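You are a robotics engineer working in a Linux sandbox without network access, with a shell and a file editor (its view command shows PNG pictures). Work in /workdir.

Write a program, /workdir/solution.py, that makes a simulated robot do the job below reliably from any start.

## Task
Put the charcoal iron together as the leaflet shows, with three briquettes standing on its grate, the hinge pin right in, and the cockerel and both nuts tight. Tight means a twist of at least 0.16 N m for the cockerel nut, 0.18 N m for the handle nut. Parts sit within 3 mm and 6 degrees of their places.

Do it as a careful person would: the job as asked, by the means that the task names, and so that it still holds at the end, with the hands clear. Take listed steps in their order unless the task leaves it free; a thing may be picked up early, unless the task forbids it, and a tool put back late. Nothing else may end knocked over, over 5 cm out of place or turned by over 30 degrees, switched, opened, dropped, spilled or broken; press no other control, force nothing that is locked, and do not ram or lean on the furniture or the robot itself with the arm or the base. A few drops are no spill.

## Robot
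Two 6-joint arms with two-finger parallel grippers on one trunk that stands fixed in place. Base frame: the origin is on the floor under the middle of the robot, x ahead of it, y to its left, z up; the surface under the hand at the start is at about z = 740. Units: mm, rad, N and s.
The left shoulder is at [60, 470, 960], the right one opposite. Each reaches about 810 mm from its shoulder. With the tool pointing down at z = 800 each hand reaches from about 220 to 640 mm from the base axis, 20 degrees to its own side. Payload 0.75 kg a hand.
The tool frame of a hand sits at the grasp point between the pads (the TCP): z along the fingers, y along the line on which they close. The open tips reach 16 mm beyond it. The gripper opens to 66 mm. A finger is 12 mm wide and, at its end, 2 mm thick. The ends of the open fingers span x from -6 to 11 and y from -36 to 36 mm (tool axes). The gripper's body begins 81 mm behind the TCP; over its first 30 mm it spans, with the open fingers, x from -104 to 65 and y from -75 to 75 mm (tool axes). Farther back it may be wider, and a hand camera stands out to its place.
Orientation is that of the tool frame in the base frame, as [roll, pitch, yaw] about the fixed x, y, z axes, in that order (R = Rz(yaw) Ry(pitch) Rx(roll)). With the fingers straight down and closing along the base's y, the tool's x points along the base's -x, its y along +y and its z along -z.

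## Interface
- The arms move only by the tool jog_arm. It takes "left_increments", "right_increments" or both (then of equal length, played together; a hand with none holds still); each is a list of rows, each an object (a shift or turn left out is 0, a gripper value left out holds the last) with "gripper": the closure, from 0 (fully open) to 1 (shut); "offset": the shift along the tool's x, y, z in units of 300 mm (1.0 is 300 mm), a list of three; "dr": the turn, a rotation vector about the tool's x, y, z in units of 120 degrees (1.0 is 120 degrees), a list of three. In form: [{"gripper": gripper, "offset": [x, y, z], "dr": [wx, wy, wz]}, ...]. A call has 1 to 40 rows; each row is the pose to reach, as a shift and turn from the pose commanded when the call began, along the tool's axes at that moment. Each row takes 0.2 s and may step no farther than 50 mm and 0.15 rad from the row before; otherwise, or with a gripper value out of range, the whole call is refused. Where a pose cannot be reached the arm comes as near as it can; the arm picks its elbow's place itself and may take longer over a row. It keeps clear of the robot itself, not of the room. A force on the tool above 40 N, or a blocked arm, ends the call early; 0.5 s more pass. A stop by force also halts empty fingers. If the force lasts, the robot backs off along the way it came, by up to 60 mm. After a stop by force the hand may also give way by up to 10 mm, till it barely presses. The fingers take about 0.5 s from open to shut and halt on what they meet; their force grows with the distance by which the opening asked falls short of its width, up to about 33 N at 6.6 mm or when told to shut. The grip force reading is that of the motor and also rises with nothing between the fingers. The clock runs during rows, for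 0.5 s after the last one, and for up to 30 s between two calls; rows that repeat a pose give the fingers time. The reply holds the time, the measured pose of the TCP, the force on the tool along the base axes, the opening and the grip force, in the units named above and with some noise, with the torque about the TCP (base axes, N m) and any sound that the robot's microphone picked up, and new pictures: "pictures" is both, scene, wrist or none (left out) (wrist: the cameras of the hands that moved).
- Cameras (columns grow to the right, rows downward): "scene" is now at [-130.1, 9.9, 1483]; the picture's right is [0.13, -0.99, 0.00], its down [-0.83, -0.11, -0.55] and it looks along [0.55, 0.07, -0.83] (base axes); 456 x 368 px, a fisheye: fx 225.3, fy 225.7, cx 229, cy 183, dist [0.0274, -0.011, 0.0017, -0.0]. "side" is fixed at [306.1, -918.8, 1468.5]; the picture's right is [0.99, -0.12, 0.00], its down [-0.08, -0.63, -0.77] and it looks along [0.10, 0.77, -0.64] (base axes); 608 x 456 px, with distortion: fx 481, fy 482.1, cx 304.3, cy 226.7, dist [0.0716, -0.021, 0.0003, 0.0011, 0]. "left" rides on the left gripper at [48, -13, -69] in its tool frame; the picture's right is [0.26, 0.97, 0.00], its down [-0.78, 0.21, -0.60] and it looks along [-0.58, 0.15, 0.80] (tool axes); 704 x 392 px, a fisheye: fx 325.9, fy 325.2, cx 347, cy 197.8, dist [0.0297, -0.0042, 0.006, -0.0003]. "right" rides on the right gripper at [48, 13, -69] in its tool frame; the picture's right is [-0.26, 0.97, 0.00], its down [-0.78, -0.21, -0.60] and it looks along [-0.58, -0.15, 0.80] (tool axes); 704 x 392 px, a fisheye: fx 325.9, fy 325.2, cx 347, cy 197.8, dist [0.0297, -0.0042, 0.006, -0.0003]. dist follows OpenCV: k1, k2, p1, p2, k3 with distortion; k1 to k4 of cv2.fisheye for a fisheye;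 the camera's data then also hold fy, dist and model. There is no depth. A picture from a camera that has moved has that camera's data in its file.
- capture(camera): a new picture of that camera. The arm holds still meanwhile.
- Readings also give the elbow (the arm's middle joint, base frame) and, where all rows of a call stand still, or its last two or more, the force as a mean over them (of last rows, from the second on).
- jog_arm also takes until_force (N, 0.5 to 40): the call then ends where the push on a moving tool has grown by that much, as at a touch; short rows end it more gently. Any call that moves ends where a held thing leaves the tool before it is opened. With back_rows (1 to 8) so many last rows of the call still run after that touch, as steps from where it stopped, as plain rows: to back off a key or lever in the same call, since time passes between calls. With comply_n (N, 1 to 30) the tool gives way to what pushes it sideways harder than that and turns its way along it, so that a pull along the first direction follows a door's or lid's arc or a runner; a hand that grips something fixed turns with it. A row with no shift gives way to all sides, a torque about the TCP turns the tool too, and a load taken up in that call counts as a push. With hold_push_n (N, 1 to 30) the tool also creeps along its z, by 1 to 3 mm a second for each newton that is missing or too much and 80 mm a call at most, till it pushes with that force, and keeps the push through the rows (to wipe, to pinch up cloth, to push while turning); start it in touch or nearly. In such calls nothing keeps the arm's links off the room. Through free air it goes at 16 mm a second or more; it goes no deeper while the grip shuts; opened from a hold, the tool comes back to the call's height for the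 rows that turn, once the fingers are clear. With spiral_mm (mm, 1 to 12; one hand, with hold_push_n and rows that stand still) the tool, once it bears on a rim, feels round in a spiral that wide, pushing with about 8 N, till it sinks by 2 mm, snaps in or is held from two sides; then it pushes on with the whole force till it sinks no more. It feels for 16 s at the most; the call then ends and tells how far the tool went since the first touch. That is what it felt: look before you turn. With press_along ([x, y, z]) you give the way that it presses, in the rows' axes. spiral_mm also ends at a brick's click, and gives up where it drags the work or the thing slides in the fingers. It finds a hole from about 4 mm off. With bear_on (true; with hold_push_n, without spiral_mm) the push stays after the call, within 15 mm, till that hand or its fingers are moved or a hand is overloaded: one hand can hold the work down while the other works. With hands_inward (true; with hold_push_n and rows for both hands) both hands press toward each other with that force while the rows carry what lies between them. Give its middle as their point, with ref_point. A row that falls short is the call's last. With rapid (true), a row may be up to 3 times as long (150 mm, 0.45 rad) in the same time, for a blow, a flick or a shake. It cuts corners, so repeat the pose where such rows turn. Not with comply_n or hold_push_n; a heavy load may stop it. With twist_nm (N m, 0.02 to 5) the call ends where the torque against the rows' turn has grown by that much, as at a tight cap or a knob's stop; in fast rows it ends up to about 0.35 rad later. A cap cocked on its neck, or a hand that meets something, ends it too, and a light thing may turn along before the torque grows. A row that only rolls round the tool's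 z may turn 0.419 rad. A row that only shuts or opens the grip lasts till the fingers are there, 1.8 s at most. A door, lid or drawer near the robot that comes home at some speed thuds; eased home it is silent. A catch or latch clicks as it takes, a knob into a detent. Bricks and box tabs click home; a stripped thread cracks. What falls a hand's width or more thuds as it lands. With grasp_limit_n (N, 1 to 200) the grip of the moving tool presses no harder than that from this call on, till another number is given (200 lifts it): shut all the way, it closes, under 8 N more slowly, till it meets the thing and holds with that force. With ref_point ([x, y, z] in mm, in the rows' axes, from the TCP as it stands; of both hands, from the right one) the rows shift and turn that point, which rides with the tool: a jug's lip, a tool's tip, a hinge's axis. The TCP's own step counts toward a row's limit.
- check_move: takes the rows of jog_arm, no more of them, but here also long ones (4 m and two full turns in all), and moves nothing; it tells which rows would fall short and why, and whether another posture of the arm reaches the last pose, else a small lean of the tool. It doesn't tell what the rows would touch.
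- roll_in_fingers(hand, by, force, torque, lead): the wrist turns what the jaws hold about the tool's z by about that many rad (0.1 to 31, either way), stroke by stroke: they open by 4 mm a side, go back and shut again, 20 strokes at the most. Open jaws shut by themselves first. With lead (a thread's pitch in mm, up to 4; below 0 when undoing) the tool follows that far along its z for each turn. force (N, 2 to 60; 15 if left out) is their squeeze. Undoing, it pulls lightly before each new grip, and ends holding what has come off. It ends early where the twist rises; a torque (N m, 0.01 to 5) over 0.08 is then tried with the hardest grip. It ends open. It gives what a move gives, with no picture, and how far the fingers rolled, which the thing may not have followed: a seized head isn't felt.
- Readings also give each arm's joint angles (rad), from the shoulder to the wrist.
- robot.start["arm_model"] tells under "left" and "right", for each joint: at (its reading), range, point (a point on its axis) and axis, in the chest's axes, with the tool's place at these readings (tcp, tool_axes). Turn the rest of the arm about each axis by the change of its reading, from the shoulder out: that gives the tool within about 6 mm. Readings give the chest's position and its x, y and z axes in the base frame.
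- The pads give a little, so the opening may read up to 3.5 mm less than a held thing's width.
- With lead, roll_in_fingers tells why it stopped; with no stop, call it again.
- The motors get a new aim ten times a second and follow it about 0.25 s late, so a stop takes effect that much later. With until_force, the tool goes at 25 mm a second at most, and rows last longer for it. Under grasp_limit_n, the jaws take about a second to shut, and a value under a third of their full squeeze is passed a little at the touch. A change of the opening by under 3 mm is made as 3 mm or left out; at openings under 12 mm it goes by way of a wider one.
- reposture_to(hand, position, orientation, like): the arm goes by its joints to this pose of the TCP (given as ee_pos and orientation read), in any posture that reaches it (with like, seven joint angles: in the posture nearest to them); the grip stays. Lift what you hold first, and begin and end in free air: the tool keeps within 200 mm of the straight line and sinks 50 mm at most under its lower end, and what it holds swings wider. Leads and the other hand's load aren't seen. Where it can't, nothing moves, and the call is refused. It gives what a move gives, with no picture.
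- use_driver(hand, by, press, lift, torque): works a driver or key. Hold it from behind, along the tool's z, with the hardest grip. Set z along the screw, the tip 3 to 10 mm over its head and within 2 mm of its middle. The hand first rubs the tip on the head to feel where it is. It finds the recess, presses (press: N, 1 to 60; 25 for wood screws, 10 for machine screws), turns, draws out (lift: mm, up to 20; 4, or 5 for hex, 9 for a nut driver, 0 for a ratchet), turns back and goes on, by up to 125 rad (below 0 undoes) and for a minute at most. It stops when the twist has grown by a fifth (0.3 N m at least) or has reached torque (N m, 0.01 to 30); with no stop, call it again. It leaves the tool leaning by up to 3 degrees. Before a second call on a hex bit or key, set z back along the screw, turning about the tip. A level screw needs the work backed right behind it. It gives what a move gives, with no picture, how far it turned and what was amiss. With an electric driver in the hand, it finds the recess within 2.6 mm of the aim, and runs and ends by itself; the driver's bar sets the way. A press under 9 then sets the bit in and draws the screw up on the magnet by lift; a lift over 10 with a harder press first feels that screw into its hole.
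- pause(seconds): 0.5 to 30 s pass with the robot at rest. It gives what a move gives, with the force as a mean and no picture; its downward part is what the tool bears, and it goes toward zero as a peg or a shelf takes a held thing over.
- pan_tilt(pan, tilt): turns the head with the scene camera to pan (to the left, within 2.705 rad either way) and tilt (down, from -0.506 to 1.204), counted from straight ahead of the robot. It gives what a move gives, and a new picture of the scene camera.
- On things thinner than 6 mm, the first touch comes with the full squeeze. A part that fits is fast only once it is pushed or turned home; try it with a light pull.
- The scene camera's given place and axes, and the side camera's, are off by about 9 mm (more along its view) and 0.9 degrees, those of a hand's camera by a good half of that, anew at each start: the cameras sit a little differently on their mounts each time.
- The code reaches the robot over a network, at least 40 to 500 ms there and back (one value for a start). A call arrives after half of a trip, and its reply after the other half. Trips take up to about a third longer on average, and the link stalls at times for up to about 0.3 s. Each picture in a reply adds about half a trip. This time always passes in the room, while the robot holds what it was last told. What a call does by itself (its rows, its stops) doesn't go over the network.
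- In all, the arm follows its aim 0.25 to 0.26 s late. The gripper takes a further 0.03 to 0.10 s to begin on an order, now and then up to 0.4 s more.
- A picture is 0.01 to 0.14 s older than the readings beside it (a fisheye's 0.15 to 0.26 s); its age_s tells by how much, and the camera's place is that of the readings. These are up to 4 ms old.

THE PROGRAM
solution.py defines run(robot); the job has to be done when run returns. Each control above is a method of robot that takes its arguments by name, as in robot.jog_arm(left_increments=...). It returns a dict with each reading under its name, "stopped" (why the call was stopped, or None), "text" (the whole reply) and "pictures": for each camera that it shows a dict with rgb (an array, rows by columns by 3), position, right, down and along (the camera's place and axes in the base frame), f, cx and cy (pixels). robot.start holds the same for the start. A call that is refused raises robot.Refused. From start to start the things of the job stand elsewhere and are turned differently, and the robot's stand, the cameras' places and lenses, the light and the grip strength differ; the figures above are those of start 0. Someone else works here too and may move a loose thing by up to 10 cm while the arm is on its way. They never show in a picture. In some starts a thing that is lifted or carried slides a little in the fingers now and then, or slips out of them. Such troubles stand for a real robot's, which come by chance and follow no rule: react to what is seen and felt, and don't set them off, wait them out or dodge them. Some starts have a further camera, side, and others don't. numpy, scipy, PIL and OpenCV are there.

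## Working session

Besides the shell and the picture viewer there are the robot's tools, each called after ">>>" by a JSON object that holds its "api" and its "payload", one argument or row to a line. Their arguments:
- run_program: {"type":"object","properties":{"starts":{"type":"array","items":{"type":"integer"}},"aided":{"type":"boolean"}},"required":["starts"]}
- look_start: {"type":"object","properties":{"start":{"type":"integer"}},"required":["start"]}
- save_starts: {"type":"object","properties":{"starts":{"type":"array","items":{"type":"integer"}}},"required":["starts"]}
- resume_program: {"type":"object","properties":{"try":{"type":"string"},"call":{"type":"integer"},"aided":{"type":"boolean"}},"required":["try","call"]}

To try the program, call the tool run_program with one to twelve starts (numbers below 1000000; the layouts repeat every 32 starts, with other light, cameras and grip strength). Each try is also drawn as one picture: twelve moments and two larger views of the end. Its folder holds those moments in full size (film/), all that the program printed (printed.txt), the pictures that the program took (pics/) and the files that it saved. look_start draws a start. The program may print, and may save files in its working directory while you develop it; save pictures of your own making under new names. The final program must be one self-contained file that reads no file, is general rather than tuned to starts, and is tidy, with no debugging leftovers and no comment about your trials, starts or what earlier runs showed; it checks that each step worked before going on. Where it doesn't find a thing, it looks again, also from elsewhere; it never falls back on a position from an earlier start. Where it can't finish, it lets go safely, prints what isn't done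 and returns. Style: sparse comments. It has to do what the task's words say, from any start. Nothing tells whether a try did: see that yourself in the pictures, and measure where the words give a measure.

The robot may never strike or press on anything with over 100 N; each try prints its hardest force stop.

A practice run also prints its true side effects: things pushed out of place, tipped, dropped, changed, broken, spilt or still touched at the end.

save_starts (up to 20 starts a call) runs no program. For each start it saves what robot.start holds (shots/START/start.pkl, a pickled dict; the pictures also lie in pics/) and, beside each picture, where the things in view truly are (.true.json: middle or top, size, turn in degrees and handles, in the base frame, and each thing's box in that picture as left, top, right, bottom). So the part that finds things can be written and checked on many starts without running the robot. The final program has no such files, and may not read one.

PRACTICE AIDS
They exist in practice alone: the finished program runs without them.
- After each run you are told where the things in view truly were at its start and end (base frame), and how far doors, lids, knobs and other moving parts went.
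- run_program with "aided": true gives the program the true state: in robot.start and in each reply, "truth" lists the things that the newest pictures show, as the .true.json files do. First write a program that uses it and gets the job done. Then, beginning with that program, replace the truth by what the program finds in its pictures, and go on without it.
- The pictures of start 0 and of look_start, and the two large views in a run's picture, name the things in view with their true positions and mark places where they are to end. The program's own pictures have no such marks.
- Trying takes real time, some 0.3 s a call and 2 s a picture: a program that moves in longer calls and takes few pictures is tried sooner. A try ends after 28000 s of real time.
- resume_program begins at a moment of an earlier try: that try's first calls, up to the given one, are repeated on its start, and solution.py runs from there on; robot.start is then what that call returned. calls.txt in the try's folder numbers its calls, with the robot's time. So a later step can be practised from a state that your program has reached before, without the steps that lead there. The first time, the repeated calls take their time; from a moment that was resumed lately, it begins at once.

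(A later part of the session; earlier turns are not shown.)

```bash
cd /workdir && cat src/g_kinds.py src/h_shop.py
```

```text
# How the parts lie and how they are held

class Grip:
    """The tool's pose T in a part's frame. Only a final grip suits the assembly; the others serve to move the part.

    A grip that skims goes on down from T till the fingertips touch what the part lies on.
    """

    def __init__(self, T, width, final=True, cost=0.0, pads=PAD, skims=False):
        self.T, self.width, self.final, self.cost, self.pads, self.skims = T, width, final, cost, pads, skims
        self.opening, self.release = min(round(width) + 10, OPEN), round(width) + 5


def pinch(point, width, pitches, depths=(10,), across=0, roll=0, final=None, flips=(0, 180), axial=False, cost=0.0):
    """Grips that close along a part's y axis, turned by across or roll, and are pitched about that line.

    The point lies so deep in the fingers, whose tips are at 16. The pitches in final suit the assembly.
    """
    pads = [shift(0 if axial else 3.4, 0, depth) for depth in depths]
    return [Grip(frame(point) @ turn(X, roll) @ turn(Z, across) @ turn(Y, pitch) @ DOWN @ turn(Z, flip) @ inv(P), width,
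                 final is None or pitch in final, cost + 0.15 * (P[2, 3] - depths[0]), P, P[2, 3] > 16)
            for pitch in pitches for flip in flips for P in pads]


def spins(step, over=False):
    return [turn(X, flip) @ turn(Z, yaw) for flip in (0, 180)[:1 + over] for yaw in range(0, 360, step)]


def wall_grips():
    leans = range(-45, 46, 15)
    grips = [pinch((WALL / 2, 0, RIM - 9), WALL, leans, (7,), 90)]
    for s in BOTH:
        grips.append(pinch((-12, s * 38, 87), 7.5, leans, (7,), cost=0.2))
        for x in (31.5, 73.5, 115.5, 149):
            slope = heading(np.array([2, half_width(x + 1) - half_width(x - 1)]))
            grips.append(pinch((x, s * (half_width(x) - WALL / 2), RIM - 9), WALL, leans, (7,), s * slope))
    return grips


def sleeve_kind(name, length):
    return Kind(name, sleeve_shape(length), STEEL, [(UPRIGHT, 1), (turn(X, 90), 180)], 2, spins(15, True),
                [pinch((0, 0, length - 9), 16.2, (0, 15, 30, 45), final=(0, 15)),
                 pinch((0, 0, length - 9), 16.2, (45, 60, 90), (13,), final=())])


UPRIGHT = np.eye(4)
LEANS = (0, -15, 15, -30, 30, -42, 42)
BODY = Kind("body", body_shape(), IRON, [(UPRIGHT, 360)], grips=wall_grips())
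COVER = Kind("lid", lid_shape(), IRON, [(UPRIGHT, 360)], grips=[pinch((72.5, 0, 12), 17.8, [0], [12], flips=[180])], weight=0.6)
LUMP = Grip(shift(z=RIM) @ COVER.grips[0].T, COVER.grips[0].width, pads=COVER.grips[0].pads)
GRATE = Kind("grate", grate_shape(), IRON, [(UPRIGHT, 360)], grips=[
    pinch((77.5, 0, 46), 51.9, LEANS, (6,), 90), pinch((101.7, 0, 46), 25.2, LEANS, (6,), final=(), cost=1.5)], weight=0.35)
BRIQUETTE = Kind("briquette", briquette_shape(), IRON, [(UPRIGHT, 60), (turn(X, 90), 180)], 3, spins(60, True), [
    pinch((0, 0, 36), 32.9, (0, 15, 30, 45), (8,)), pinch((0, 0, 30), 38, (45, 90), (7,), 90, final=(), cost=1)], 15)
SHUTTER = Kind("shutter", shutter_shape(), BRASS, [(UPRIGHT, 360)], grips=[
    pinch((40, 0, 8.7), 17.6, (25, 35, 45), (12.8,)), pinch((40, 0, 8.7), 17.6, (0, -20, -40), (12.8,), final=()),
    pinch((40, 0, 9.3), 11.3, (0, -25, 25, -45, 45), (12.8,), 90, final=(), cost=0.5),
    pinch((40, 0, 9.3), 20.4, (-46, -38, 38, 46), (12.8,), 45, final=(), cost=2),
    pinch((40, 0, 9.3), 20.4, (-46, -38, 38, 46), (12.8,), -45, final=(), cost=2),
    pinch((23, 0, 1.3), 41.6, (0,), (15.2,), final=(), cost=2)])
PIN = Kind("hinge pin", pin_shape(), BRASS, [(turn(Y, 90), 360)], 1, spins(15), [
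    pinch((0, 0, 4.5), 16, [90], (10.5, 12), flips=[180]), pinch((0, 0, 7), 16, (105, 120), (10.5, 12), flips=[180]),
    pinch((0, 0, 7.5), 16, (60, 90, 120), (10.5, 12), final=())])
COCKEREL = Kind("cockerel", cockerel_shape(), BRASS, [(UPRIGHT, 360), (turn(X, 100), 360), (turn(X, -100), 360)], grips=[
    pinch((0, 0, 33), 7, (0,), (12,), axial=True), pinch((0, 0, 30), 7, (-25, 25), final=()),
    pinch((1.3, 0, 33), 35.5, (-130, -100, -75, -60, -52, 52, 60, 75, 100, 130), (12, 14), 90, final=()),
    pinch((0, 0, 4), 25, (-125, -100, -75, 75, 100, 125), (11,), 90, final=(), cost=2)])
SHORT_SLEEVE, LONG_SLEEVE = sleeve_kind("short sleeve", SHORT), sleeve_kind("long sleeve", LONG)
SHIELD = Kind("shield", shield_shape(), BRASS, [(shift(z=18), 180), (UPRIGHT, 180)], 1, spins(180, True), [
    pinch((0, 0, 1), 54, (0, 15, 30, 40), (11,)),
    *(pinch((x, 0, 1), 54, (0, -15, 15, -28, 28, -40, 40), (12,), cost=-x / 16) for x in (-12, -24, -35, -46)),
    *(pinch((x, 0, 1), 54, (0, -15, 15), (19,), cost=4 - x / 16) for x in (0, -20))])
HANDLE = Kind("handle", handle_shape(), RED, [(UPRIGHT, 180)], 1, spins(180, True), [
    pinch((0, 0, 11.5), 23.2, (0, 15, 30, 42), (8, 10), final=(0, 15, 30)),
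    pinch((-58, 0, 11.5), 23, (0, 25, -25, -40, -50), (8,), final=(), cost=1),
    pinch((-58, 0, 11.5), 23, (-40, -50), (8,), roll=90, final=(), cost=1)],
    tumbles=[(turn(Y, 90), 180), (turn(X, 90), 180)])
NUT = Kind("nut", nut_shape(), BRASS, [(UPRIGHT, 1)], 2, spins(15), [
    pinch((0, 0, 10), 25.9, (0,), (8.5,), flips=(0,), axial=True), pinch((0, 0, 10), 25.9, (15, 30, 42), final=()),
    pinch((0, 0, 8), 25.9, (132, 139), (13,), final=())],
    tumbles=[(turn(X, 90), 360), (turn(X, 48), 360), (turn(X, 180), 1)])
BOARD = Kind("board", board_shape(), WOOD, [(UPRIGHT, 360)])
STAND = Kind("stand", stand_shape(), WOOD, [(UPRIGHT, 180)])
LEAFLET = Kind("leaflet", leaflet_shape(), BARE, [])
FAMILIES = [[BODY, COVER, GRATE], [BOARD], [SHIELD], [BRIQUETTE], [HANDLE], [PIN, COCKEREL, SHUTTER, NUT],
            [SHORT_SLEEVE, LONG_SLEEVE]]
FIXED = (BOARD, STAND, LEAFLET)
DEBUG = False


class Step:
    """A step of the leaflet.

    The part begins to mate at entry mm from its seat along way_out, with its point tip, and is let go at drop mm.
    Each row of swerve is such a distance, a shift along the iron and a tilt about the tip. After each stride the hand
    checks that the part has followed.
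    """

    def __init__(self, kind, seat, entry, way_out=Z, drop=0.0, tip=(0, 0, 0), swerve=((0, 0, 0),), stride=10):
        self.kind, self.seat, self.entry, self.way_out, self.drop, self.tip = kind, seat, entry, way_out, drop, frame(tip)
        self.swerve, self.stride = np.transpose(swerve), stride
        self.way = np.array([self.pose(out) for out in np.linspace(drop, entry + 25, int(entry / 20) + 3)])

    @property
    def number(self):
        return STEPS.index(self)

    def pose(self, out):
        ahead, tilt = (np.interp(out, self.swerve[0], row) for row in self.swerve[1:])
        return frame(out * self.way_out + ahead * X) @ self.seat @ self.tip @ turn(Y, tilt) @ inv(self.tip)


def on_studs(kind, height, xs=STUDS, drop=0.0):
    return [Step(kind, shift(x, 0, RIM + height), STUD_TOP - height, drop=drop, stride=18 if len(xs) == 1 else 30) for x in xs]


STEPS = [Step(SHUTTER, shift(-0.4, 0, 16.5) @ turn(Y, -90), 30,
              swerve=[(5, 0, 0), (15, 1, 0), (25, 2.2, -3), (33, 2.2, -3), (42, -3, -3), (55, -9, -3)]),
         Step(GRATE, shift(5, 0, FLOOR), RIM - FLOOR - 5.9, tip=(80, 0, 6)),
         *(Step(BRIQUETTE, shift(5 + x, 0, FLOOR + 9.5) @ turn(Z, 30), 48, stride=20) for x in BAYS[::-1]),
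         Step(COVER, shift(0.4, 0, RIM), 20.5, tip=(72, 0, 0), stride=3,
              swerve=[(1, 0, 0), (7, -1, -2.5), (12, -1.2, -2.5), (15.5, 2.5, -2.5)]),
         Step(PIN, shift(HINGE_X, -LUG - 16, HINGE_Z) @ turn(X, -90), 88, -Y, tip=(0, 0, 100)),
         Step(COCKEREL, shift(FRONT_STUD, 0, RIM + LID), FRONT_TOP - RIM - LID),
         *on_studs(SHORT_SLEEVE, LID, drop=6), *on_studs(SHIELD, LID + SHORT, [np.mean(STUDS)], 10),
         *on_studs(LONG_SLEEVE, LID + SHORT + 2), *on_studs(HANDLE, LID + SHORT + 2 + LONG, [np.mean(STUDS)]),
         *on_studs(NUT, LID + SHORT + 2 + LONG + 23)]
COVER_STEP, SHIELD_STEP = map([step.kind for step in STEPS].index, (COVER, SHIELD))
ELBOW_ROOM = np.array([(-50, -170, 0), (30, -170, 0), (240, -50, 0), (240, 50, 0), (120, 80, 0), (-50, 70, 0)])
WIDE_BERTH = np.c_[mirrored([-130, 130, 330], [160, 170, 110]), np.zeros(6)]
STROKES = {COCKEREL: (180, 28, 25), NUT: (296, 0, 34)}  # degrees a stroke; the hand's lift and opening to turn back
WIND = 148  # the wrist's roll at the end of a stroke
TWIST = 0.24  # N m


# Moving the hands among the things, and looking at them

MARGIN = 3  # kept free round the gripper's body, where that can be done


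def separation(a, A, pitch, b, B):
    """The gap between shape a at each of the poses A and shape b at B."""
    T = inv(B) @ A
    gap = b.distance(carry(T, a.centre[None])) - a.radius
    near = gap < 25
    if near.any():
        gap[near] = np.minimum(b.distance(carry(T[near], a.skin(pitch))), a.distance(carry(inv(T[near]), b.corners)))
    return gap


class Shop(World):
    def __init__(self, robot):
        super().__init__(robot)
        self.parked, self.last_view, self.lost, self.margin = set(), None, [], MARGIN

    def gaps(self, arm, tools, opening, load=None, skip=(), leeway=0):
        """The room that a hand, its load and its forearm have at each pose, by obstacle; None is the table and the walls."""
        parts = [(finger_shape(round(opening)), tools, 5, 0), (palm_shape(arm.side), tools, 14, self.margin)]
        if load:
            parts.append((load.shape, tools @ load.local, 7, 0))
        obstacles = {t: (t.shape, t.pose) for t in self.things if t is not load and t not in skip}
        obstacles.update({shape: (shape, T) for shape, T in [(PLATFORM, np.eye(4)), *self.screens]})
        gaps = {key: np.min([separation(a, A, pitch, *obstacle) - margin for a, A, pitch, margin in parts], 0)
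                for key, obstacle in obstacles.items()}
        limb = forearm(arm.side, tools)
        for thing in self.things:
            if thing in gaps and thing.centre[2] + thing.shape.radius > limb[..., 2].min() - 60:
                gaps[thing] = np.minimum(gaps[thing], thing.shape.distance(carry(inv(thing.pose), limb), 60) - 35)
        corners = np.concatenate([carry(A, a.corners) for a, A, *_ in parts], 1)
        gaps[None] = (np.minimum(corners - self.bounds[0], self.bounds[1] - corners) + leeway * Y).min((1, 2))
        return gaps

    def room(self, *hand, **options):
        return np.min(list(self.gaps(*hand, **options).values()), 0)

    def route(self, arm, end, opening):
        """The joints along a free way up, across and down."""
        def room(path):
            return self.room(arm, forward(arm.side, path), opening, arm.held, leeway=20).min()

        start, step = arm.goal, 32 if arm.held else 42
        ends = forward(arm.side, [start, end])
        first, last = np.minimum([room([start]), room([end])], 4) - 1
        best = -12, None
        for detour in ([], [PARKED]):
            for level in (0, 820, 860, 900, 950, 1000, 1060):
                lifts = np.maximum(level - ends[:, 2, 3], 0)
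                raised = drawn_in(arm.side, shift(z=lifts) @ ends, arm.weight)
                raised = arm.solve(np.where(lifts[:, None, None] > 0, raised, ends))[0]
                a, b = (np.clip(q, arm.low + arm.offsets, HIGH + arm.offsets) if abs(q - p).max() < 1.5 else p
                        for q, p in zip(raised, (start, end)))
                corners = [a, *detour, b]
                up, down = arm.between(start, a, step, True), arm.between(b, end, step, True)
                across = np.concatenate([[a], *(arm.between(*leg, step) for leg in zip(corners, corners[1:]))])
                spare = min(room(up) - first, room(down) - last, room(across) - 15)
                best = max(best, (spare, [*up, *across[1:], *down]), key=lambda option: option[0])
                if spare >= 0:
                    return best[1]
            if best[0] > -5:
                break
        if best[1] is None:
            raise Trouble("no free way for the hand")
        return best[1]

    def go(self, arm, T, opening=None, **options):
        arm.regain_step()
        arm.unlearn()
        arm.play(self.route(arm, arm.solve(T)[0], arm.gap if arm.held else max(arm.opening, opening or 0)), opening, **options)
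        self.require_free(arm)

    def other(self, arm):
        return self.arms[arm.side < 0]

    def require_free(self, arm):
        if arm.halted:
            raise Trouble(f"the {arm.name} arm was halted: {arm.reply['stopped'] or 'out of reach'}")

    def park(self, arm):
        if arm not in self.parked:
            self.go(arm, forward(arm.side, PARKED))
            self.parked.add(arm)

    def come_in(self):
        """Brings in the hands that start far out. An upper arm that leans back first turns away from the wall's shelf."""
        for arm in self.arms[::-1]:
            arm.regain_step()
            leaning = arm.read[1] < min(arm.low[1] - 0.1, 0)
            corners = [arm.goal, *([np.r_[1.05, q[1:]] for q in (arm.goal, PARKED)] if leaning else [PARKED])]
            if leaning or arm.side > 0 or arm.pose[1, 3] > 440:
                arm.play(np.concatenate([arm.between(*leg, 38) for leg in zip(corners, corners[1:])]))
        self.parked.add(self.arms[1])

    def travel(self, arm, T, opening=None):
        """Takes a hand to a pose for a look, with the other one out of the way."""
        self.park(self.other(arm))
        self.parked.discard(arm)
        self.go(arm, T, opening, rest=3, pictures="wrist")

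    def snap(self, arm):
        if arm.name not in arm.reply["pictures"]:
            arm.play([arm.goal], rest=2, pictures="wrist")
        moved = abs(arm.read - arm.read_at_picture).sum()
        self.P[arm.slot, arm.slot] += np.eye(6) * (0.08 * DEG) ** 2 * (moved + 0.03)
        self.last_view = self.open_view(arm)
        arm.read_at_picture, arm.reply = arm.read, dict(arm.reply, pictures={})
        return self.last_view

    def look(self, arm, *wanted, only=False):
        """Updates all that shows in a new picture, and tells whether the wanted things are seen in it."""
        view = self.snap(arm)
        eye = self.camera(view)[:3, 3]
        for thing in sorted(self.things, key=lambda t: norm(t.centre - eye) / t.shape.radius):
            if not only and thing.kind is not LEAFLET and thing not in wanted and thing is not arm.held:
                fit = self.match(view, thing)
                plain = fit.share > 0.7 and fit.count > 70 and thing.parent is None
                thing.misses = 0 if fit.good else thing.misses + plain
        seen = [self.spot(view, thing) for thing in wanted if thing is not arm.held]
        if arm.held:
            seen.append(self.spot(view, arm.held) or arm.held not in wanted)
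        for thing in [t for t in self.things if t.misses > 1 and t.kind not in FIXED]:
            self.lose(thing)
        TRACE(self, 'look', view, wanted, seen)
        return all(seen)

    def spot(self, view, thing):
        """Fits a thing that matters now, also if it has shifted somewhat."""
        held = isinstance(thing.parent, Arm)
        self.unsettle(thing, 0.2, 0.4 if held else 0.2)
        before = self.remember()
        near = self.match(view, thing)
        if near.good and near.score > 0.6 and near.doubt < 8:
            return True
        after = self.remember()
        self.restore(before)
        self.unsettle(thing, 5 if held else 7, 11)
        far = self.match(view, thing)
        if far.good and far.score > max(0 if held else 0.42, near.score * (near.doubt < 20) + 0.08):
            return True
        self.restore(after)
        return near.good and near.score > 0.38

    def lose(self, thing):
        TRACE(self, 'lost', thing)
        if isinstance(thing.parent, Arm):
            thing.parent.held = None
        if thing.parent:
            self.fallen.add(thing.kind)
        self.lost.append(thing.centre)
        self.things.remove(thing)
        thing.parent, thing.local = None, shift(z=-1e4)

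    def visible(self, view, T, thing):
        """How many pixels of a thing's outline a picture like this one would show from the tool pose T."""
        arm = view.arm
        back = inv(T @ arm.mount)
        others = [(t.shape, T @ t.local if t is arm.held else t.pose) for t in self.things if t is not thing] + self.screens
        others = [(s, back @ U) for s, U in others if overlap(s, back @ U, thing.shape, back @ thing.pose)]
        return 8 * view.edges_of(thing.shape, back @ thing.pose, others, 8).rim.sum()

    def outlooks(self, arm, point, distance, earlier=(), slant=0):
        """Free tool poses, best first, from which the camera sees a point at a slant, unlike the earlier pictures."""
        yaw, lean, toward, farther = mesh(np.arange(-180, 180, 20), [10, 24, 38], np.arange(0, 360, 45), [1, 1.3, 1.7])
        R = attitude(yaw, lean, toward)
        camera = R @ arm.mount
        sight = camera[:, :3, :3] @ unit(np.array([0, -0.08, 1]))
        T = frame(point - (distance * farther)[:, None] * sight - camera[:, :3, 3], R[:, :3, :3])
        q, slack = arm.solve(T)
        cost = 4 * (1 - np.cos((angle(sight, -Z) - slant) * DEG)) + 1.5 * farther
        cost += 0.25 * norm(q - arm.joints, axis=1) + 0.01 / np.maximum(slack, 0.01)
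        for view in earlier:
            cost += 0.6 * np.exp(-norm(q - view.read, axis=1) ** 2 / 0.5) * (view.arm is arm)
            cost += np.exp(-norm((T @ arm.mount - self.camera(view))[:, :3, 3], axis=1) / 60)
        order = [i for i in np.argsort(cost) if slack[i] > 0.1]
        for i in range(0, len(order), 40):
            batch = T[order[i:i + 40]]
            yield from batch[self.room(arm, batch, OPEN, arm.held) > 20]

    def glance(self, point, distance, views, arm=None, slant=0):
        arm = arm or self.arms[int(point[1] < 0)]
        T = next(self.outlooks(arm, np.r_[point[:2], TABLE], distance, views, slant), None)
        if T is not None:
            self.travel(arm, T, None if arm.held else OPEN)
            views.append(self.snap(arm))

    def examine(self, thing):
        """Takes a close look at a thing and what is around it."""
        arm = self.arms[int(thing.centre[1] < 0)]
        self.travel(arm, next(self.outlooks(arm, thing.centre, 180), arm.pose), OPEN)
        if not self.look(arm, thing):
            self.lose(thing)

    def missing(self):
        return [kind for family in FAMILIES for kind in family if len(self.all(kind)) < kind.count]

    def survey(self, distance, aside=0):
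        """Pictures of the whole table."""
        views = []
        for arm in self.arms:
            for x, y in ((340, 470), (600, 480), (620, 260), (360, 250), (340, 30), (540, -10), (470, 140)):
                self.glance(np.array([x + aside, -arm.side * (y + aside)]), distance, views, arm)
        return views

    def identify(self, views, patience=1):
        for family in FAMILIES:
            self.discover(family, views, patience)
            for shield in self.all(SHIELD):
                if shield.parent is None and shield.centre[2] > TABLE + 13 and not self.all(STAND):
                    self.add(STAND, shift(*shield.centre[:2], TABLE) @ turn(Z, heading(shield.pose[:, 0])), (2, 2, 0.3), (0.2, 0.2, 2))
        TRACE(self, 'identify', views)

    def first_survey(self):
        self.come_in()
        views = self.survey(340)
        for family in FAMILIES[:2]:
            self.discover(family, views)
        self.map_room(views)
        self.identify(views)
        self.identify(views, 2)
        if self.missing():
            self.identify(views + self.survey(250, 40), 2)

    def scrutinize(self, thing):
        """Decides from near by how a thing has come to lie."""
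        kind, views = thing.kind, []
        for _ in range(2):
            self.glance(thing.centre, 150, views, slant=35)
        self.things.remove(thing)
        options = [(kind, [rest]) for rest in kind.rests + kind.tumbles]
        rating, guess = self.best_of(self.guesses(options, thing.centre, views), views)
        TRACE(self, 'scrutinize', thing, rating, guess and guess[1][2, :3])
        if rating > LIKELY:
            self.try_guess(*guess, views)
        else:
            self.things.append(thing)

    def recover_lost(self):
        """Looks for the things that were not where they had been, first around there."""
        known = list(self.things)
        for point in self.lost:
            views = [self.last_view]
            for distance, dx, dy in ((280, 0, 0), (330, 0, 0), (250, 70, 70), (250, -70, -70), (250, 70, -70), (250, -70, 70)):
                if self.missing():
                    self.glance(point[:2] + [dx, dy], distance, views)
                    for thing in self.things:
                        if thing.kind is not LEAFLET:
                            self.match(views[-1], thing)
                    self.identify(views[-3:])
        self.lost = []
        for thing in [t for t in self.things if t.kind in self.fallen and t not in known]:
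            self.scrutinize(thing)

    def need(self, kind):
        """A loose thing of this kind."""
        for attempt in range(3):
            self.recover_lost()
            loose = [t for t in self.all(kind) if not isinstance(t.parent, Thing)]
            if loose:
                return min(loose, key=lambda t: (t.parent is None, norm(t.centre - [350, 0, TABLE])))
            if attempt < 2:
                self.fallen.add(kind)
                self.identify(self.survey(300 - 70 * attempt, 60 * attempt - 30), 3)
        raise Trouble(f"the {kind.name} was not found")
```

```bash
cd /workdir && cat src/i_plan.py src/j_hands.py
```

```text
# Planning grips, and where the heavy body is dragged to

LIFTS = shift(z=np.array([0, 12, 30, 55]))
FIRST_LOOK = shift(z=40), shift(z=-65)
BENCH = np.arange(290, 460, 15), np.arange(-210, 151, 15), np.arange(-180, 180, 12)
UNCHECKED = 0.7
BERTH = 110  # nearer to the iron, a loose thing may be hard to get at
RELAY = {COVER: 16, SHIELD: 16, GRATE: 6}  # what it costs to set a part down and take it anew
FOOTING, GYRATION = np.array([95.0, 0, 0]), 65.0


def effort(arm, tools, opening, weight=0.0):
    """What tool poses cost by reach, lean and view, apart from the things around; infinite if impossible."""
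    cost = np.full(tools.shape[:-2], np.inf)
    sane = (tools[..., 2, 2] < -0.3) & (abs(tools[..., 2, 1]) < 0.55)
    T = tools[sane]
    q, slack = arm.solve(T, weight)
    w = opening / 2 + 2
    P = carry(T, [(-1.5, w, 16), (-1.5, -w, 16), (8.4, w, 16), (8.4, -w, 16), (67, 13 * arm.side, -57), (-109, 0, -89),
                  (-109, 0, -150), (-29, 78, -78), (-29, -78, -78), (29, 78, -78), (29, -78, -78)])
    platform = np.maximum(P[..., 0] - 185, P[..., 2] - 835).min(-1)
    clear = np.minimum(P[..., 2].min(-1) - TABLE, platform)
    sight = T[:, 2, :3] @ [-0.45, 0, 0.89]
    cost[sane] = np.where((slack > 0.02) & (clear > 0.3), 0.1 / (abs(slack) + 0.05) + 2 * (1 + T[:, 2, 2])
                          + 0.7 * (1 + sight) + 0.03 * abs(q[:, 5]) + np.maximum(2 - platform / 8, 0), np.inf)
    return cost


def well_held(thing):
    """Whether a held part may go to its seat without being set down and taken anew."""
    slip = untwist(inv(thing.grip.pads) @ thing.local @ thing.pads)
    mm, degrees = (5, 7) if thing.kind in STROKES else (7, 25)
    return thing.kind in RELAY or (thing.fumbles < 2 and norm(slip[:3]) < mm and norm(slip[3:]) < degrees * DEG)


def cheapest_chain(cost, grip_cost, fee, ending):
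    """The cheapest places and grips, in turn, from place 0 to an ending, with up to three stops."""
    after, options, plans = ending, [], []
    for _ in range(4):
        put = (cost + after[:, None]).argmin(0)
        onward = cost + grip_cost + cost[put, np.arange(len(put))] + after[put]
        options.insert(0, (onward.argmin(1), put))
        chain, place = [], 0
        for grips, places in options:
            chain += [(place, grips[place]), (places[grips[place]], grips[place])]
            place = chain[-1][0]
        plans.append((onward[0].min(), chain))
        after = fee + onward.min(1)
    return min(plans, key=lambda plan: plan[0])


def footprint(P):
    """Roughly the distance of points, in the iron's frame, from the body as seen from above."""
    rear = np.where(P[..., 2] > 10, -22, 0)
    return np.maximum(abs(P[..., 1]) - half_width(P[..., 0]), np.maximum(rear - P[..., 0], P[..., 0] - 220))


@lru_cache(None)
def pulls(x, y):
    """How the body slides, step by step, when it is pulled in various directions at a point, and which of these push.

    A grip near the middle can steer it.
    """
    arm = np.array([x, y, 0]) - FOOTING
    middle = norm(arm) < 30
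    aside, steer = mesh(np.arange(-180, 180, 15), [-0.0015, 0, 0.0015]) if middle else (np.arange(-105, 106, 15), 0)
    v = turn(Z, heading(arm) + aside)[:, :3, 0]
    spin = np.outer(steer, Z) if middle else np.cross(arm, v) / GYRATION ** 2
    step = twist(15 * np.c_[v, spin] / norm(v + np.cross(spin, arm), axis=1)[:, None])
    paths = frame(FOOTING) @ np.stack([np.linalg.matrix_power(step, n) for n in range(1, 17)], 1) @ frame(-FOOTING)
    return paths, (steer != 0) if middle else abs(aside) > 90


def spoilt(poses):
    """What it costs to leave the body near poses in which it could not be worked on."""
    x, y, yaw = np.meshgrid(*BENCH, indexing="ij")
    return sum(12 * np.exp(-((x - p[0]) ** 2 + (y - p[1]) ** 2) / 50 ** 2 - (wrap(yaw - heading(T[:, 0])) / 30) ** 2)
               for T in poses for p in [carry(T, FOOTING)])


class Planner(Shop):
    def __init__(self, robot):
        super().__init__(robot)
        self.reserved, self.shunned, self.stuck, self.failures = [], [], [], Counter()

    def loose_things(self):
        return [t for t in self.things if t.parent is None and t.kind not in (*FIXED, BODY, SHIELD) and t not in self.stuck]

    def lidded(self):
        return next((lid for lid in self.all(COVER) if isinstance(lid.parent, Thing)), None)

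    def spots(self, thing):
        """Free poses on the table where a thing could be set down, and what each costs."""
        free = np.uint8(self.inland > 16)
        for P in self.reserved + self.shunned + [carry(t.pose, t.shape.corners) for t in self.things if t is not thing]:
            cv2.fillConvexPoly(free, cv2.convexHull(np.int32(cell_of(P).round())), 0)
        space = np.uint8(np.minimum(CELL * cv2.distanceTransform(free, cv2.DIST_L2, 3), 255))
        places = shift(*mesh(np.arange(280, 640, 30), np.arange(-540, 541, 30)), TABLE)
        places = places[pick(space, cell_of(places[:, :3, 3])) * 255 > 18]
        poses, fees = [], []
        rests = thing.kind.rests + thing.kind.tumbles[:thing.kind in self.fallen]
        for rank, (rest, period) in enumerate(r for r in rests if carry(r[0], thing.shape.corners)[:, 2].min() < 1):
            T = (places[:, None] @ turn(Z, np.arange(0, period, 30)) @ rest).reshape(-1, 4, 4)
            room = 255 * pick(space, cell_of(carry(T, thing.shape.skin(15)))).min(1)
            poses.append(T[room > 12])
            fees.append(1.5 + (rank > 0) + 8 / room[room > 12] + norm(carry(poses[-1], thing.shape.centre) - thing.centre, axis=1) / 500)
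        return np.concatenate(poses), np.concatenate(fees)

    def anywhere(self, thing):
        """A pose low over a free spot, for a thing that is held so that it cannot be stood on the table."""
        arm = thing.parent
        places = np.unique(carry(self.spots(thing)[0], thing.shape.centre)[:, :2].round(-1), axis=0)
        height = TABLE + 1 + max(16, carry(thing.local, thing.shape.corners)[:, 2].max())
        tools = (shift(*places.T, height)[:, None] @ attitude(np.arange(0, 360, 45))).reshape(-1, 4, 4)
        tools = tools[np.argsort(effort(arm, tools, arm.gap, arm.weight))[:150]]
        gaps = self.gaps(arm, tools, arm.gap + 10, thing)
        return tools[np.minimum(np.min([gap for key, gap in gaps.items() if key], 0), 20).argmax()] @ thing.local

    def hindrance(self, arm, thing, pose, grip, way, skip):
        """What the things around add to the cost of a grip at a pose, and the gaps to them."""
        tool = pose @ grip.T
        tools = way @ tool
        q, slack = arm.solve(tools, thing.kind.weight)
        if slack.min() < 0.01 or abs(np.diff(q, axis=0)).max() > 1.5:
            return np.inf, {}
        if way is LIFTS:
            tools = np.concatenate([tools, [FIRST_LOOK[0] @ tool @ FIRST_LOOK[1]]])
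        gaps = {key: gap.min() for key, gap in self.gaps(arm, tools, grip.release, skip=[thing]).items()}
        least = min(gap + 1.5 * (key is None or key in self.all(BOARD) + self.all(STAND)) + 6 * (key is None) for key, gap in gaps.items() if key not in skip)
        needed = 1.5 if grip in thing.kind.grips else -0.5
        return np.inf if least < needed or gaps[None] < needed - 1.3 else 2.5 * max(1 - least / 10, 0) ** 2 + 0.05 / (slack.min() + 0.05), gaps

    @lru_cache(None)
    def grips(self, kind, arm):
        """The grips in which the hand keeps off the part itself."""
        return [g for g in kind.grips if min(
            separation(shape, g.T[None], 4, kind.shape, np.eye(4))[0] - margin
            for shape, margin in ((finger_shape(g.opening), 0.2), (palm_shape(arm.side), 2))) > 0]

    def within_reach(self, thing):
        return any(np.isfinite(effort(arm, LIFTS[:, None] @ thing.pose @ thing.kind.same @ grip.T, grip.opening).max(0)).any()
                   for arm in self.arms for grip in self.grips(thing.kind, arm))

    def plan(self, thing, goal, way=None, skip=()):
        """The grips and puts that take a thing to its goal or, if no way in is given, aside to wait for that."""
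        kind = thing.kind
        holds = [(arm, grip) for arm in self.arms for grip in self.grips(kind, arm)]
        grip_cost = [grip.cost + self.failures[arm, grip] for arm, grip in holds]
        if thing.parent:
            holds.append((thing.parent, Grip(inv(thing.local), thing.grip.width, thing.grip.final and well_held(thing))))
            grip_cost.append(0)
        for stops in (False, True)[way is None:]:
            spots, fees = self.spots(thing) if stops else (np.zeros((0, 4, 4)), np.zeros(0))
            poses = np.concatenate([[thing.pose, goal], spots])[:, None] @ kind.same
            cost = np.stack([effort(arm, poses @ grip.T, grip.opening, kind.weight) for arm, grip in holds], -1)
            cost[1, :, [not grip.final for _, grip in holds]] = np.inf
            cost, checked = cost + UNCHECKED, {}
            if thing.parent:
                cost[0], cost[0, 0, -1], checked[0, 0, len(holds) - 1] = np.inf, 0, {}
            least, fee = cost.min(1), np.r_[np.inf, np.inf, fees]
            ending = np.r_[np.inf, 0, fees + np.inf]
            if way is None:
                ending = fee + (least + np.minimum(least[1], 2 + RELAY.get(kind, 3)))[:, :len(holds) - bool(thing.parent)].min(1)
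            for _ in range(500):
                total, chain = cheapest_chain(least, np.array(grip_cost), fee, ending)
                chain = [(place, cost[place, :, hold].argmin(), hold) for place, hold in chain]
                fresh = [link for link in chain if link not in checked]
                if total > (40 if stops else 6.5):
                    break
                if not fresh:
                    return [SimpleNamespace(arm=holds[h][0], grip=holds[h][1], same=kind.same[s], pose=poses[p, s],
                                            gaps=checked[p, s, h]) for p, s, h in chain]
                p, s, h = fresh[0]
                extra, checked[p, s, h] = self.hindrance(holds[h][0], thing, poses[p, s], holds[h][1], way if p == 1 else LIFTS, skip)
                cost[p, s, h] += extra - UNCHECKED
                least[p, h] = cost[p, :, h].min()
        return None

    def hemmed_in(self, pose):
        """The loose things near this pose of the body that could not be fetched once the iron has grown."""
        real, found = self.things, []
        for thing in self.loose_things():
            if footprint(carry(inv(pose), thing.centre)) < BERTH:
                step = [s for s in STEPS if s.kind is thing.kind][-1]
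                self.things = [t for t in real if t is thing or t.kind in FIXED] + [Thing(BODY, pose, None)]
                self.things += [Thing(s.kind, pose @ s.seat, None) for s in STEPS[COVER_STEP:step.number]]
                found += [thing] * (self.plan(thing, pose @ step.seat, pose @ step.way @ inv(pose @ step.seat)) is None)
                self.things = real
        return found

    def bench_costs(self, steps):
        """What these steps of the assembly would cost with the body at each pose of a grid."""
        x, y, yaw = mesh(*BENCH)
        poses = shift(x, y, TABLE) @ turn(Z, yaw) @ frame(-FOOTING)
        room, crowd = self.obstruction(poses)
        total = np.where(room > 12, 0.0, np.inf)
        for step in sorted(steps, key=lambda s: s.kind not in (COVER, SHIELD, PIN)):
            kind, live = step.kind, np.isfinite(total)
            built = [(BODY.shape, np.eye(4))] + [(s.kind.shape, s.seat) for s in STEPS[:step.number]]
            things = [t for t in self.all(kind) if t.parent is None]
            costs = []
            for arm in self.arms:
                grips = np.array([g.T for g in self.grips(kind, arm) if g.final])
                pick_up = np.mean([np.minimum(effort(arm, (t.pose @ kind.same)[:, None] @ grips, 30, kind.weight).min(0), 1 + RELAY.get(kind, 3))
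                                   for t in things] or np.zeros((1, len(grips))), 0)
                holds = step.way[0] @ kind.same[::1 + len(kind.same) // 20, None] @ grips
                holds, pick_up = holds.reshape(-1, 4, 4), np.tile(pick_up, len(holds))
                hand = finger_shape(kind.grips[0].release), palm_shape(arm.side)
                use = np.flatnonzero((holds[:, 2, 2] < (-0.9 if kind in (SHORT_SLEEVE, LONG_SLEEVE) else -0.3))
                                     & (np.min([separation(part, holds, 8, *other) for part in hand for other in built], 0) > 1.5))
                use = use[::1 + len(use) // 14]
                tools = poses[live, None, None] @ np.stack([holds[use], step.way[-1] @ inv(step.way[0]) @ holds[use]])
                costs.append((effort(arm, tools, 30, kind.weight).max(1) + pick_up[use]).min(1))
            total[live] += np.min(costs, 0)
        total = (total - min(total.min(), 999)).reshape([len(r) for r in BENCH])
        return total + 0.4 * uniform_filter(np.minimum(total, 20), 3, mode=("nearest", "nearest", "wrap"))

    def obstruction(self, poses):
        """For poses of the body: the room from the table's edge and what must stay, and the loose things too near."""
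        loose, back = self.loose_things(), inv(poses)
        room = 255 * pick(self.inland, cell_of(carry(poses, np.c_[mirrored(STATIONS[::2], WIDTHS[::2]), np.zeros(8)]))).min(-1) + 2
        crowd = np.zeros(room.shape, int)
        for thing in self.things:
            if thing.root.kind is not BODY:
                P = carry(thing.pose, thing.shape.skin(14))
                P = P[P[:, 2] < TABLE + 110]
                P[:, 2] = TABLE + 30 * (thing.kind is not BOARD)
                near = norm((carry(poses, FOOTING) - thing.centre)[..., :2], axis=-1) < thing.shape.radius + 150
                gap = np.full(room.shape, 99.0)
                gap[near] = footprint(carry(back[near], np.unique((P / 8).round(), axis=0) * 8)).min(-1)
                if thing in loose:
                    crowd |= (gap < 20) << loose.index(thing)
                else:
                    room = np.minimum(room, gap)
        return room, crowd

    def drags(self, pose, banned):
        """The single drags of the body from a pose, with their costs and the loose things in their way."""
        found, least = [], min(self.obstruction(pose[None])[0][0] - 1, 12)
        for arm in self.arms:
            best = {}
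            for grip in [LUMP] if self.lidded() else self.grips(BODY, arm):
                if (arm, grip) not in banned and np.isfinite(effort(arm, LIFTS @ pose @ grip.T, grip.opening)).all():
                    best.setdefault(tuple(carry(grip.T, [3.4, 0, 7])[:2].round()), []).append(grip)
            for point, grips in best.items():
                paths, awkward = pose @ pulls(*point)[0], pulls(*point)[1]
                tools = paths @ np.array([g.T for g in grips])[:, None, None]
                q, slack = arm.solve(LIFTS[-1] @ tools)
                jumps = abs(np.diff(q, axis=2, prepend=q[:, :, :1])).max(-1) > 1
                cost = np.maximum.accumulate(np.where(jumps | (slack < 0.02), np.inf, effort(arm, tools, 15)), 2)
                room, crowd = self.obstruction(paths)
                crowd, which = np.bitwise_or.accumulate(crowd, 1), cost.argmin(0)
                cost = cost.min(0) + 1 + 0.03 * np.arange(16) + 0.6 * awkward[:, None]
                found += [SimpleNamespace(arm=arm, grip=grips[which[i, n]], path=paths[i, :n + 1], cost=cost[i, n], crowd=crowd[i, n])
                          for i, n in np.argwhere(np.isfinite(cost) & (np.minimum.accumulate(room, 1) > least))]
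        return found

    def plan_drags(self, pose, bench, banned):
        """The drags, if any, that are worth their cost."""
        x, y, yaw = mesh(*BENCH)
        good = np.argsort(bench.ravel())[:400:2]

        def worth(poses):
            at = np.c_[carry(poses, FOOTING)[:, :2], heading(poses[..., 0])]
            cell = np.int32(((at - [r[0] for r in BENCH]) / [15, 15, 12]).round()) % [999, 999, 30]
            there = np.where((cell < bench.shape).all(1), bench[tuple(np.minimum(cell, np.array(bench.shape) - 1).T)], np.inf)
            way = np.hypot(at[:, :1] - x[good], at[:, 1:2] - y[good]) / 60 + abs(wrap(at[:, 2:] - yaw[good])) / 40
            return there, (bench.ravel()[good] + way).min(1)

        beam = [(0.0, 0, [], pose)]
        best = worth(pose[None])[0][0] - 0.8, []
        for _ in range(4):
            reached = [(cost + d.cost + 1.5 * int(d.crowd & ~crowd).bit_count(), crowd | d.crowd, steps + [d], d.path[-1])
                       for cost, crowd, steps, start in beam if cost + 1.3 < best[0] for d in self.drags(start, banned)]
            if not reached:
                break
            costs, (there, hope) = np.array([r[0] for r in reached]), worth(np.array([r[3] for r in reached]))
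            best = min(best, ((costs + there).min(), reached[(costs + there).argmin()][2]), key=lambda plan: plan[0])
            beam = []
            for i in np.argsort(costs + hope):
                if all(norm((reached[i][3] - other[3])[:2] @ [[0, 200], [0, 0], [0, 0], [1, 1]], axis=0).max() > 50 for other in beam):
                    beam.append(reached[i])
                if len(beam) == 6:
                    break
        if not np.isfinite(best[0]):
            raise Trouble("no way was found to bring the body within reach")
        return best[1]


# Taking parts and putting them down

class Hands(Planner):
    def glide(self, arm, T, step=12, **options):
        arm.regain_step()
        arm.glide(T, step, **options)
        self.require_free(arm)

    def rise(self, arm, height, rest=3, pictures="wrist"):
        arm.regain_step()
        self.glide(arm, shift(z=height) @ forward(arm.side, arm.goal), 11, rest=rest, pictures=pictures)

    def spread_for(self, arm, thing, grip, tool):
        """How wide the fingers may stand round a thing."""
        gaps = self.gaps(arm, LIFTS @ tool, grip.opening, skip=[thing])
        return grip.opening if min(gap.min() for key, gap in gaps.items() if key) > 1.5 else grip.release

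    def reach(self, thing, arm, grip, same):
        """Brings the open fingers round a thing."""
        def aim(height=0):
            return shift(z=height) @ thing.pose @ same @ grip.T

        first = FIRST_LOOK[0] @ aim() @ FIRST_LOOK[1]
        self.failures[arm, grip] += 0.7
        self.travel(arm, first, OPEN if self.room(arm, first[None], OPEN)[0] > 5 else grip.opening)
        if not self.look(arm, thing):
            self.lose(thing.root)
            raise Trouble(f"the {thing.kind.name} is not where it was")
        for height in (28, 12):
            opening = self.spread_for(arm, thing, grip, aim())
            if arm.solve(LIFTS @ aim())[1].min() < 0 or self.room(arm, LIFTS @ aim(), opening, skip=[thing]).min() < -0.8:
                raise Trouble(f"there is no room to grip the {thing.kind.name}")
            arm.tune()
            self.glide(arm, aim(height), 20, opening=opening, rest=3, pictures="wrist")
            if not self.look(arm, thing, only=True) and thing.root.kind is not BODY and self.failures[arm, grip] < 1:
                self.rise(arm, 40, pictures="none")
                raise Trouble(f"the {thing.kind.name} seems to have moved")
        for height in (4, 0):
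            arm.tune()
            self.glide(arm, aim(height), 5)
        TRACE(self, 'reached', arm, arm.miss(grip.pads))
        if norm(arm.miss(grip.pads)) > 3.5:
            self.rise(arm, 30)
            raise Trouble(f"the fingers did not get round the {thing.kind.name}")
        if grip.skims:
            self.bear(arm, aim(), PAD, Z, (3, 5, 7, 9))

    def close(self, arm, kind, grip):
        arm.grip(0, grasp_limit_n=kind.squeeze)
        TRACE(self, 'close', arm, grip)
        if not -4.5 < arm.gap - grip.width < 3:
            arm.grip(max(grip.opening, min(arm.gap + 6, OPEN)))
            self.rise(arm, 30)
            raise Trouble(f"the {kind.name} was not gripped well")

    def grasp(self, thing, arm, grip, same):
        self.reach(thing, arm, grip, same)
        self.close(arm, thing.kind, grip)
        pads = same @ grip.T @ grip.pads
        off = untwist(inv(arm.pose @ grip.pads) @ thing.pose @ pads) * [1, 0, 1, 0, 1, 0]
        play = ((0.7, 0.15, 0.7), (0.5, 1, 0.12)) if thing.kind is COVER else ((0.7, 0.3, 0.7), (1, 2, 1))
        self.put(thing, arm, grip.pads @ twist(off) @ inv(pads), *play)
        arm.held, arm.width, thing.grip, thing.pads, thing.fumbles = thing, arm.gap, grip, pads, 0

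    def take(self, thing, link):
        self.grasp(thing, link.arm, link.grip, link.same)
        self.rise(link.arm, 55)
        self.inspect(link.arm)
        self.failures[link.arm, link.grip] -= 0.7

    def inspect(self, arm, *wanted, only=False):
        """Looks at what the hand holds, and at other things."""
        if arm.emptied:
            raise Trouble(f"the {arm.held.kind.name} slipped out")
        return self.look(arm, *wanted, only=only)

    def bear(self, arm, aim, point, way_out, depths=(1, 3.5, 6, 8.5, 11)):
        """Moves on in small steps till the load bears on something, and tells how far short of the aim that is."""
        short = np.inf
        for depth in depths:
            self.glide(arm, frame(-depth * way_out) @ aim, 4)
            before, short = short, (arm.pose @ point - aim @ point)[:3, 3] @ way_out
            if before - short < 1 and short + depth > 1.8:
                break
        TRACE(self, 'bear', arm, short, arm.miss(point))
        return short

    def let_go(self, arm, opening, way_out):
        """Takes the push off what the hand holds and opens the fingers."""
        push = min(arm.miss() @ way_out + 1, 0)
        self.glide(arm, frame(-push * way_out) @ forward(arm.side, arm.goal), 4, rest=1)
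        arm.grip(opening)
        arm.held = None

    def set_down(self, thing, pose):
        arm = thing.parent

        def aim(height=0):
            return shift(z=height) @ pose @ inv(thing.local)

        self.travel(arm, aim(40))
        self.inspect(arm)
        if min(gap[0] for key, gap in self.gaps(arm, aim()[None], thing.grip.release, thing).items() if key) < -1:
            self.shunned.append(carry(pose, thing.shape.corners))
            raise Trouble(f"the place for the {thing.kind.name} is taken")
        for height in (14, 5):
            arm.tune()
            self.glide(arm, aim(height))
        if abs(self.bear(arm, aim(), PAD, Z)) > 7:
            self.shunned.append(carry(pose, thing.shape.corners))
            self.rise(arm, 50)
            raise Trouble(f"the {thing.kind.name} did not come down on the table")
        rest = frame((arm.pose @ thing.local - pose)[:3, 3] * [1, 1, 0]) @ pose
        self.let_go(arm, self.spread_for(arm, thing, thing.grip, aim()), Z)
        self.put(thing, None, rest, (2, 2, 0.4), (0.3, 0.3, 3))
        self.rise(arm, 50)
        if not self.look(arm, thing):
            self.lose(thing)

    def rake(self, thing):
        """Hooks the nearer end of a long thing with the shut fingers, and swings it toward the arm."""
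        arm = self.arms[int(thing.centre[1] < 0)]
        inward = unit((shoulder(arm.side) - thing.centre) * [1, 1, 0])
        yaw, lean = mesh(range(0, 360, 90), range(15, 48, 4))
        tools = attitude(heading(-inward) + yaw, lean, heading(-inward)) @ shift(-3.4, 0, -16)
        for height in (60, 20, 0):
            along, across = (axis * np.sign(axis @ inward) for axis in thing.pose[:3, :2].T)
            tip = thing.centre + (thing.shape.half[0] - 18) * along - (thing.shape.half[1] + 12) * across - 6 * Z
            ways = frame(tip + [60 * Z, 0 * Z, 55 * across, 55 * across + 50 * Z])[:, None] @ tools
            free = np.min([self.room(arm, T, 0, skip=[thing]) for T in ways], 0) > 2
            best = (free & (arm.solve(ways)[1].min(0) > 0.02)).argmax()
            if not free[best] or arm.solve(ways[:, best])[1].min() < 0.02:
                raise Trouble(f"the {thing.kind.name} is out of reach")
            if height == 60:
                self.travel(arm, ways[0, best], 0)
                self.look(arm, thing)
                tools = tools[best, None]
            else:
                arm.tune()
                self.glide(arm, shift(z=height) @ ways[1, 0])
        self.glide(arm, ways[2, 0], 6)
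        self.glide(arm, frame(-6 * across) @ ways[2, 0])
        self.rise(arm, 50)
        self.lose(thing)

    def drag(self, body, move):
        arm, grip = move.arm, move.grip
        path = inv(body.pose) @ move.path
        top = self.lidded() or body
        self.reach(top, arm, grip, inv(top.pose) @ body.pose)
        self.close(arm, BODY, grip)
        hold = inv(body.pose) @ forward(arm.side, arm.goal)
        tools = np.concatenate([[body.pose], body.pose @ path]) @ hold
        tools = np.concatenate([blend(a, b, [0.5, 1]) for a, b in zip(tools, tools[1:])])
        arm.play(arm.solve(tools)[0], rest=2)
        for _ in range(2):
            TRACE(self, 'drag', arm)
            lag = (tools[-1] - arm.pose)[:3, 3] * [1, 1, 0]
            if not arm.halted and 5 < norm(lag) and norm(arm.miss() + lag) < 75:
                arm.glide(frame(lag) @ forward(arm.side, arm.goal), 7)
        T = arm.pose @ inv(hold)
        point = carry(hold, grip.pads[:3, 3]) * [1, 1, 0]
        T = shift(*carry(T, point)[:2], TABLE) @ turn(Z, heading(T[:, 0])) @ frame(-point)
        self.put(body, None, T, (3, 3, 0.4), (0.2, 0.2, 0.5))
        A = adjoint(frame(point))
        self.P[body.slot, body.slot] += A @ spread(0, (0, 0, 7)) @ A.T
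        arm.glide(T @ hold, 7)
        arm.grip(grip.opening + 6)
        self.rise(arm, 60)
        seen = self.look(arm, top)
        self.travel(arm, next(self.outlooks(arm, top.pose[:3] @ np.r_[FOOTING, 1], 240), arm.pose), OPEN)
        if not self.look(arm, top) and not seen:
            self.lose(body)
        TRACE(self, 'dragged', body, move, T)
        self.failures[arm, grip] -= 0.7
```

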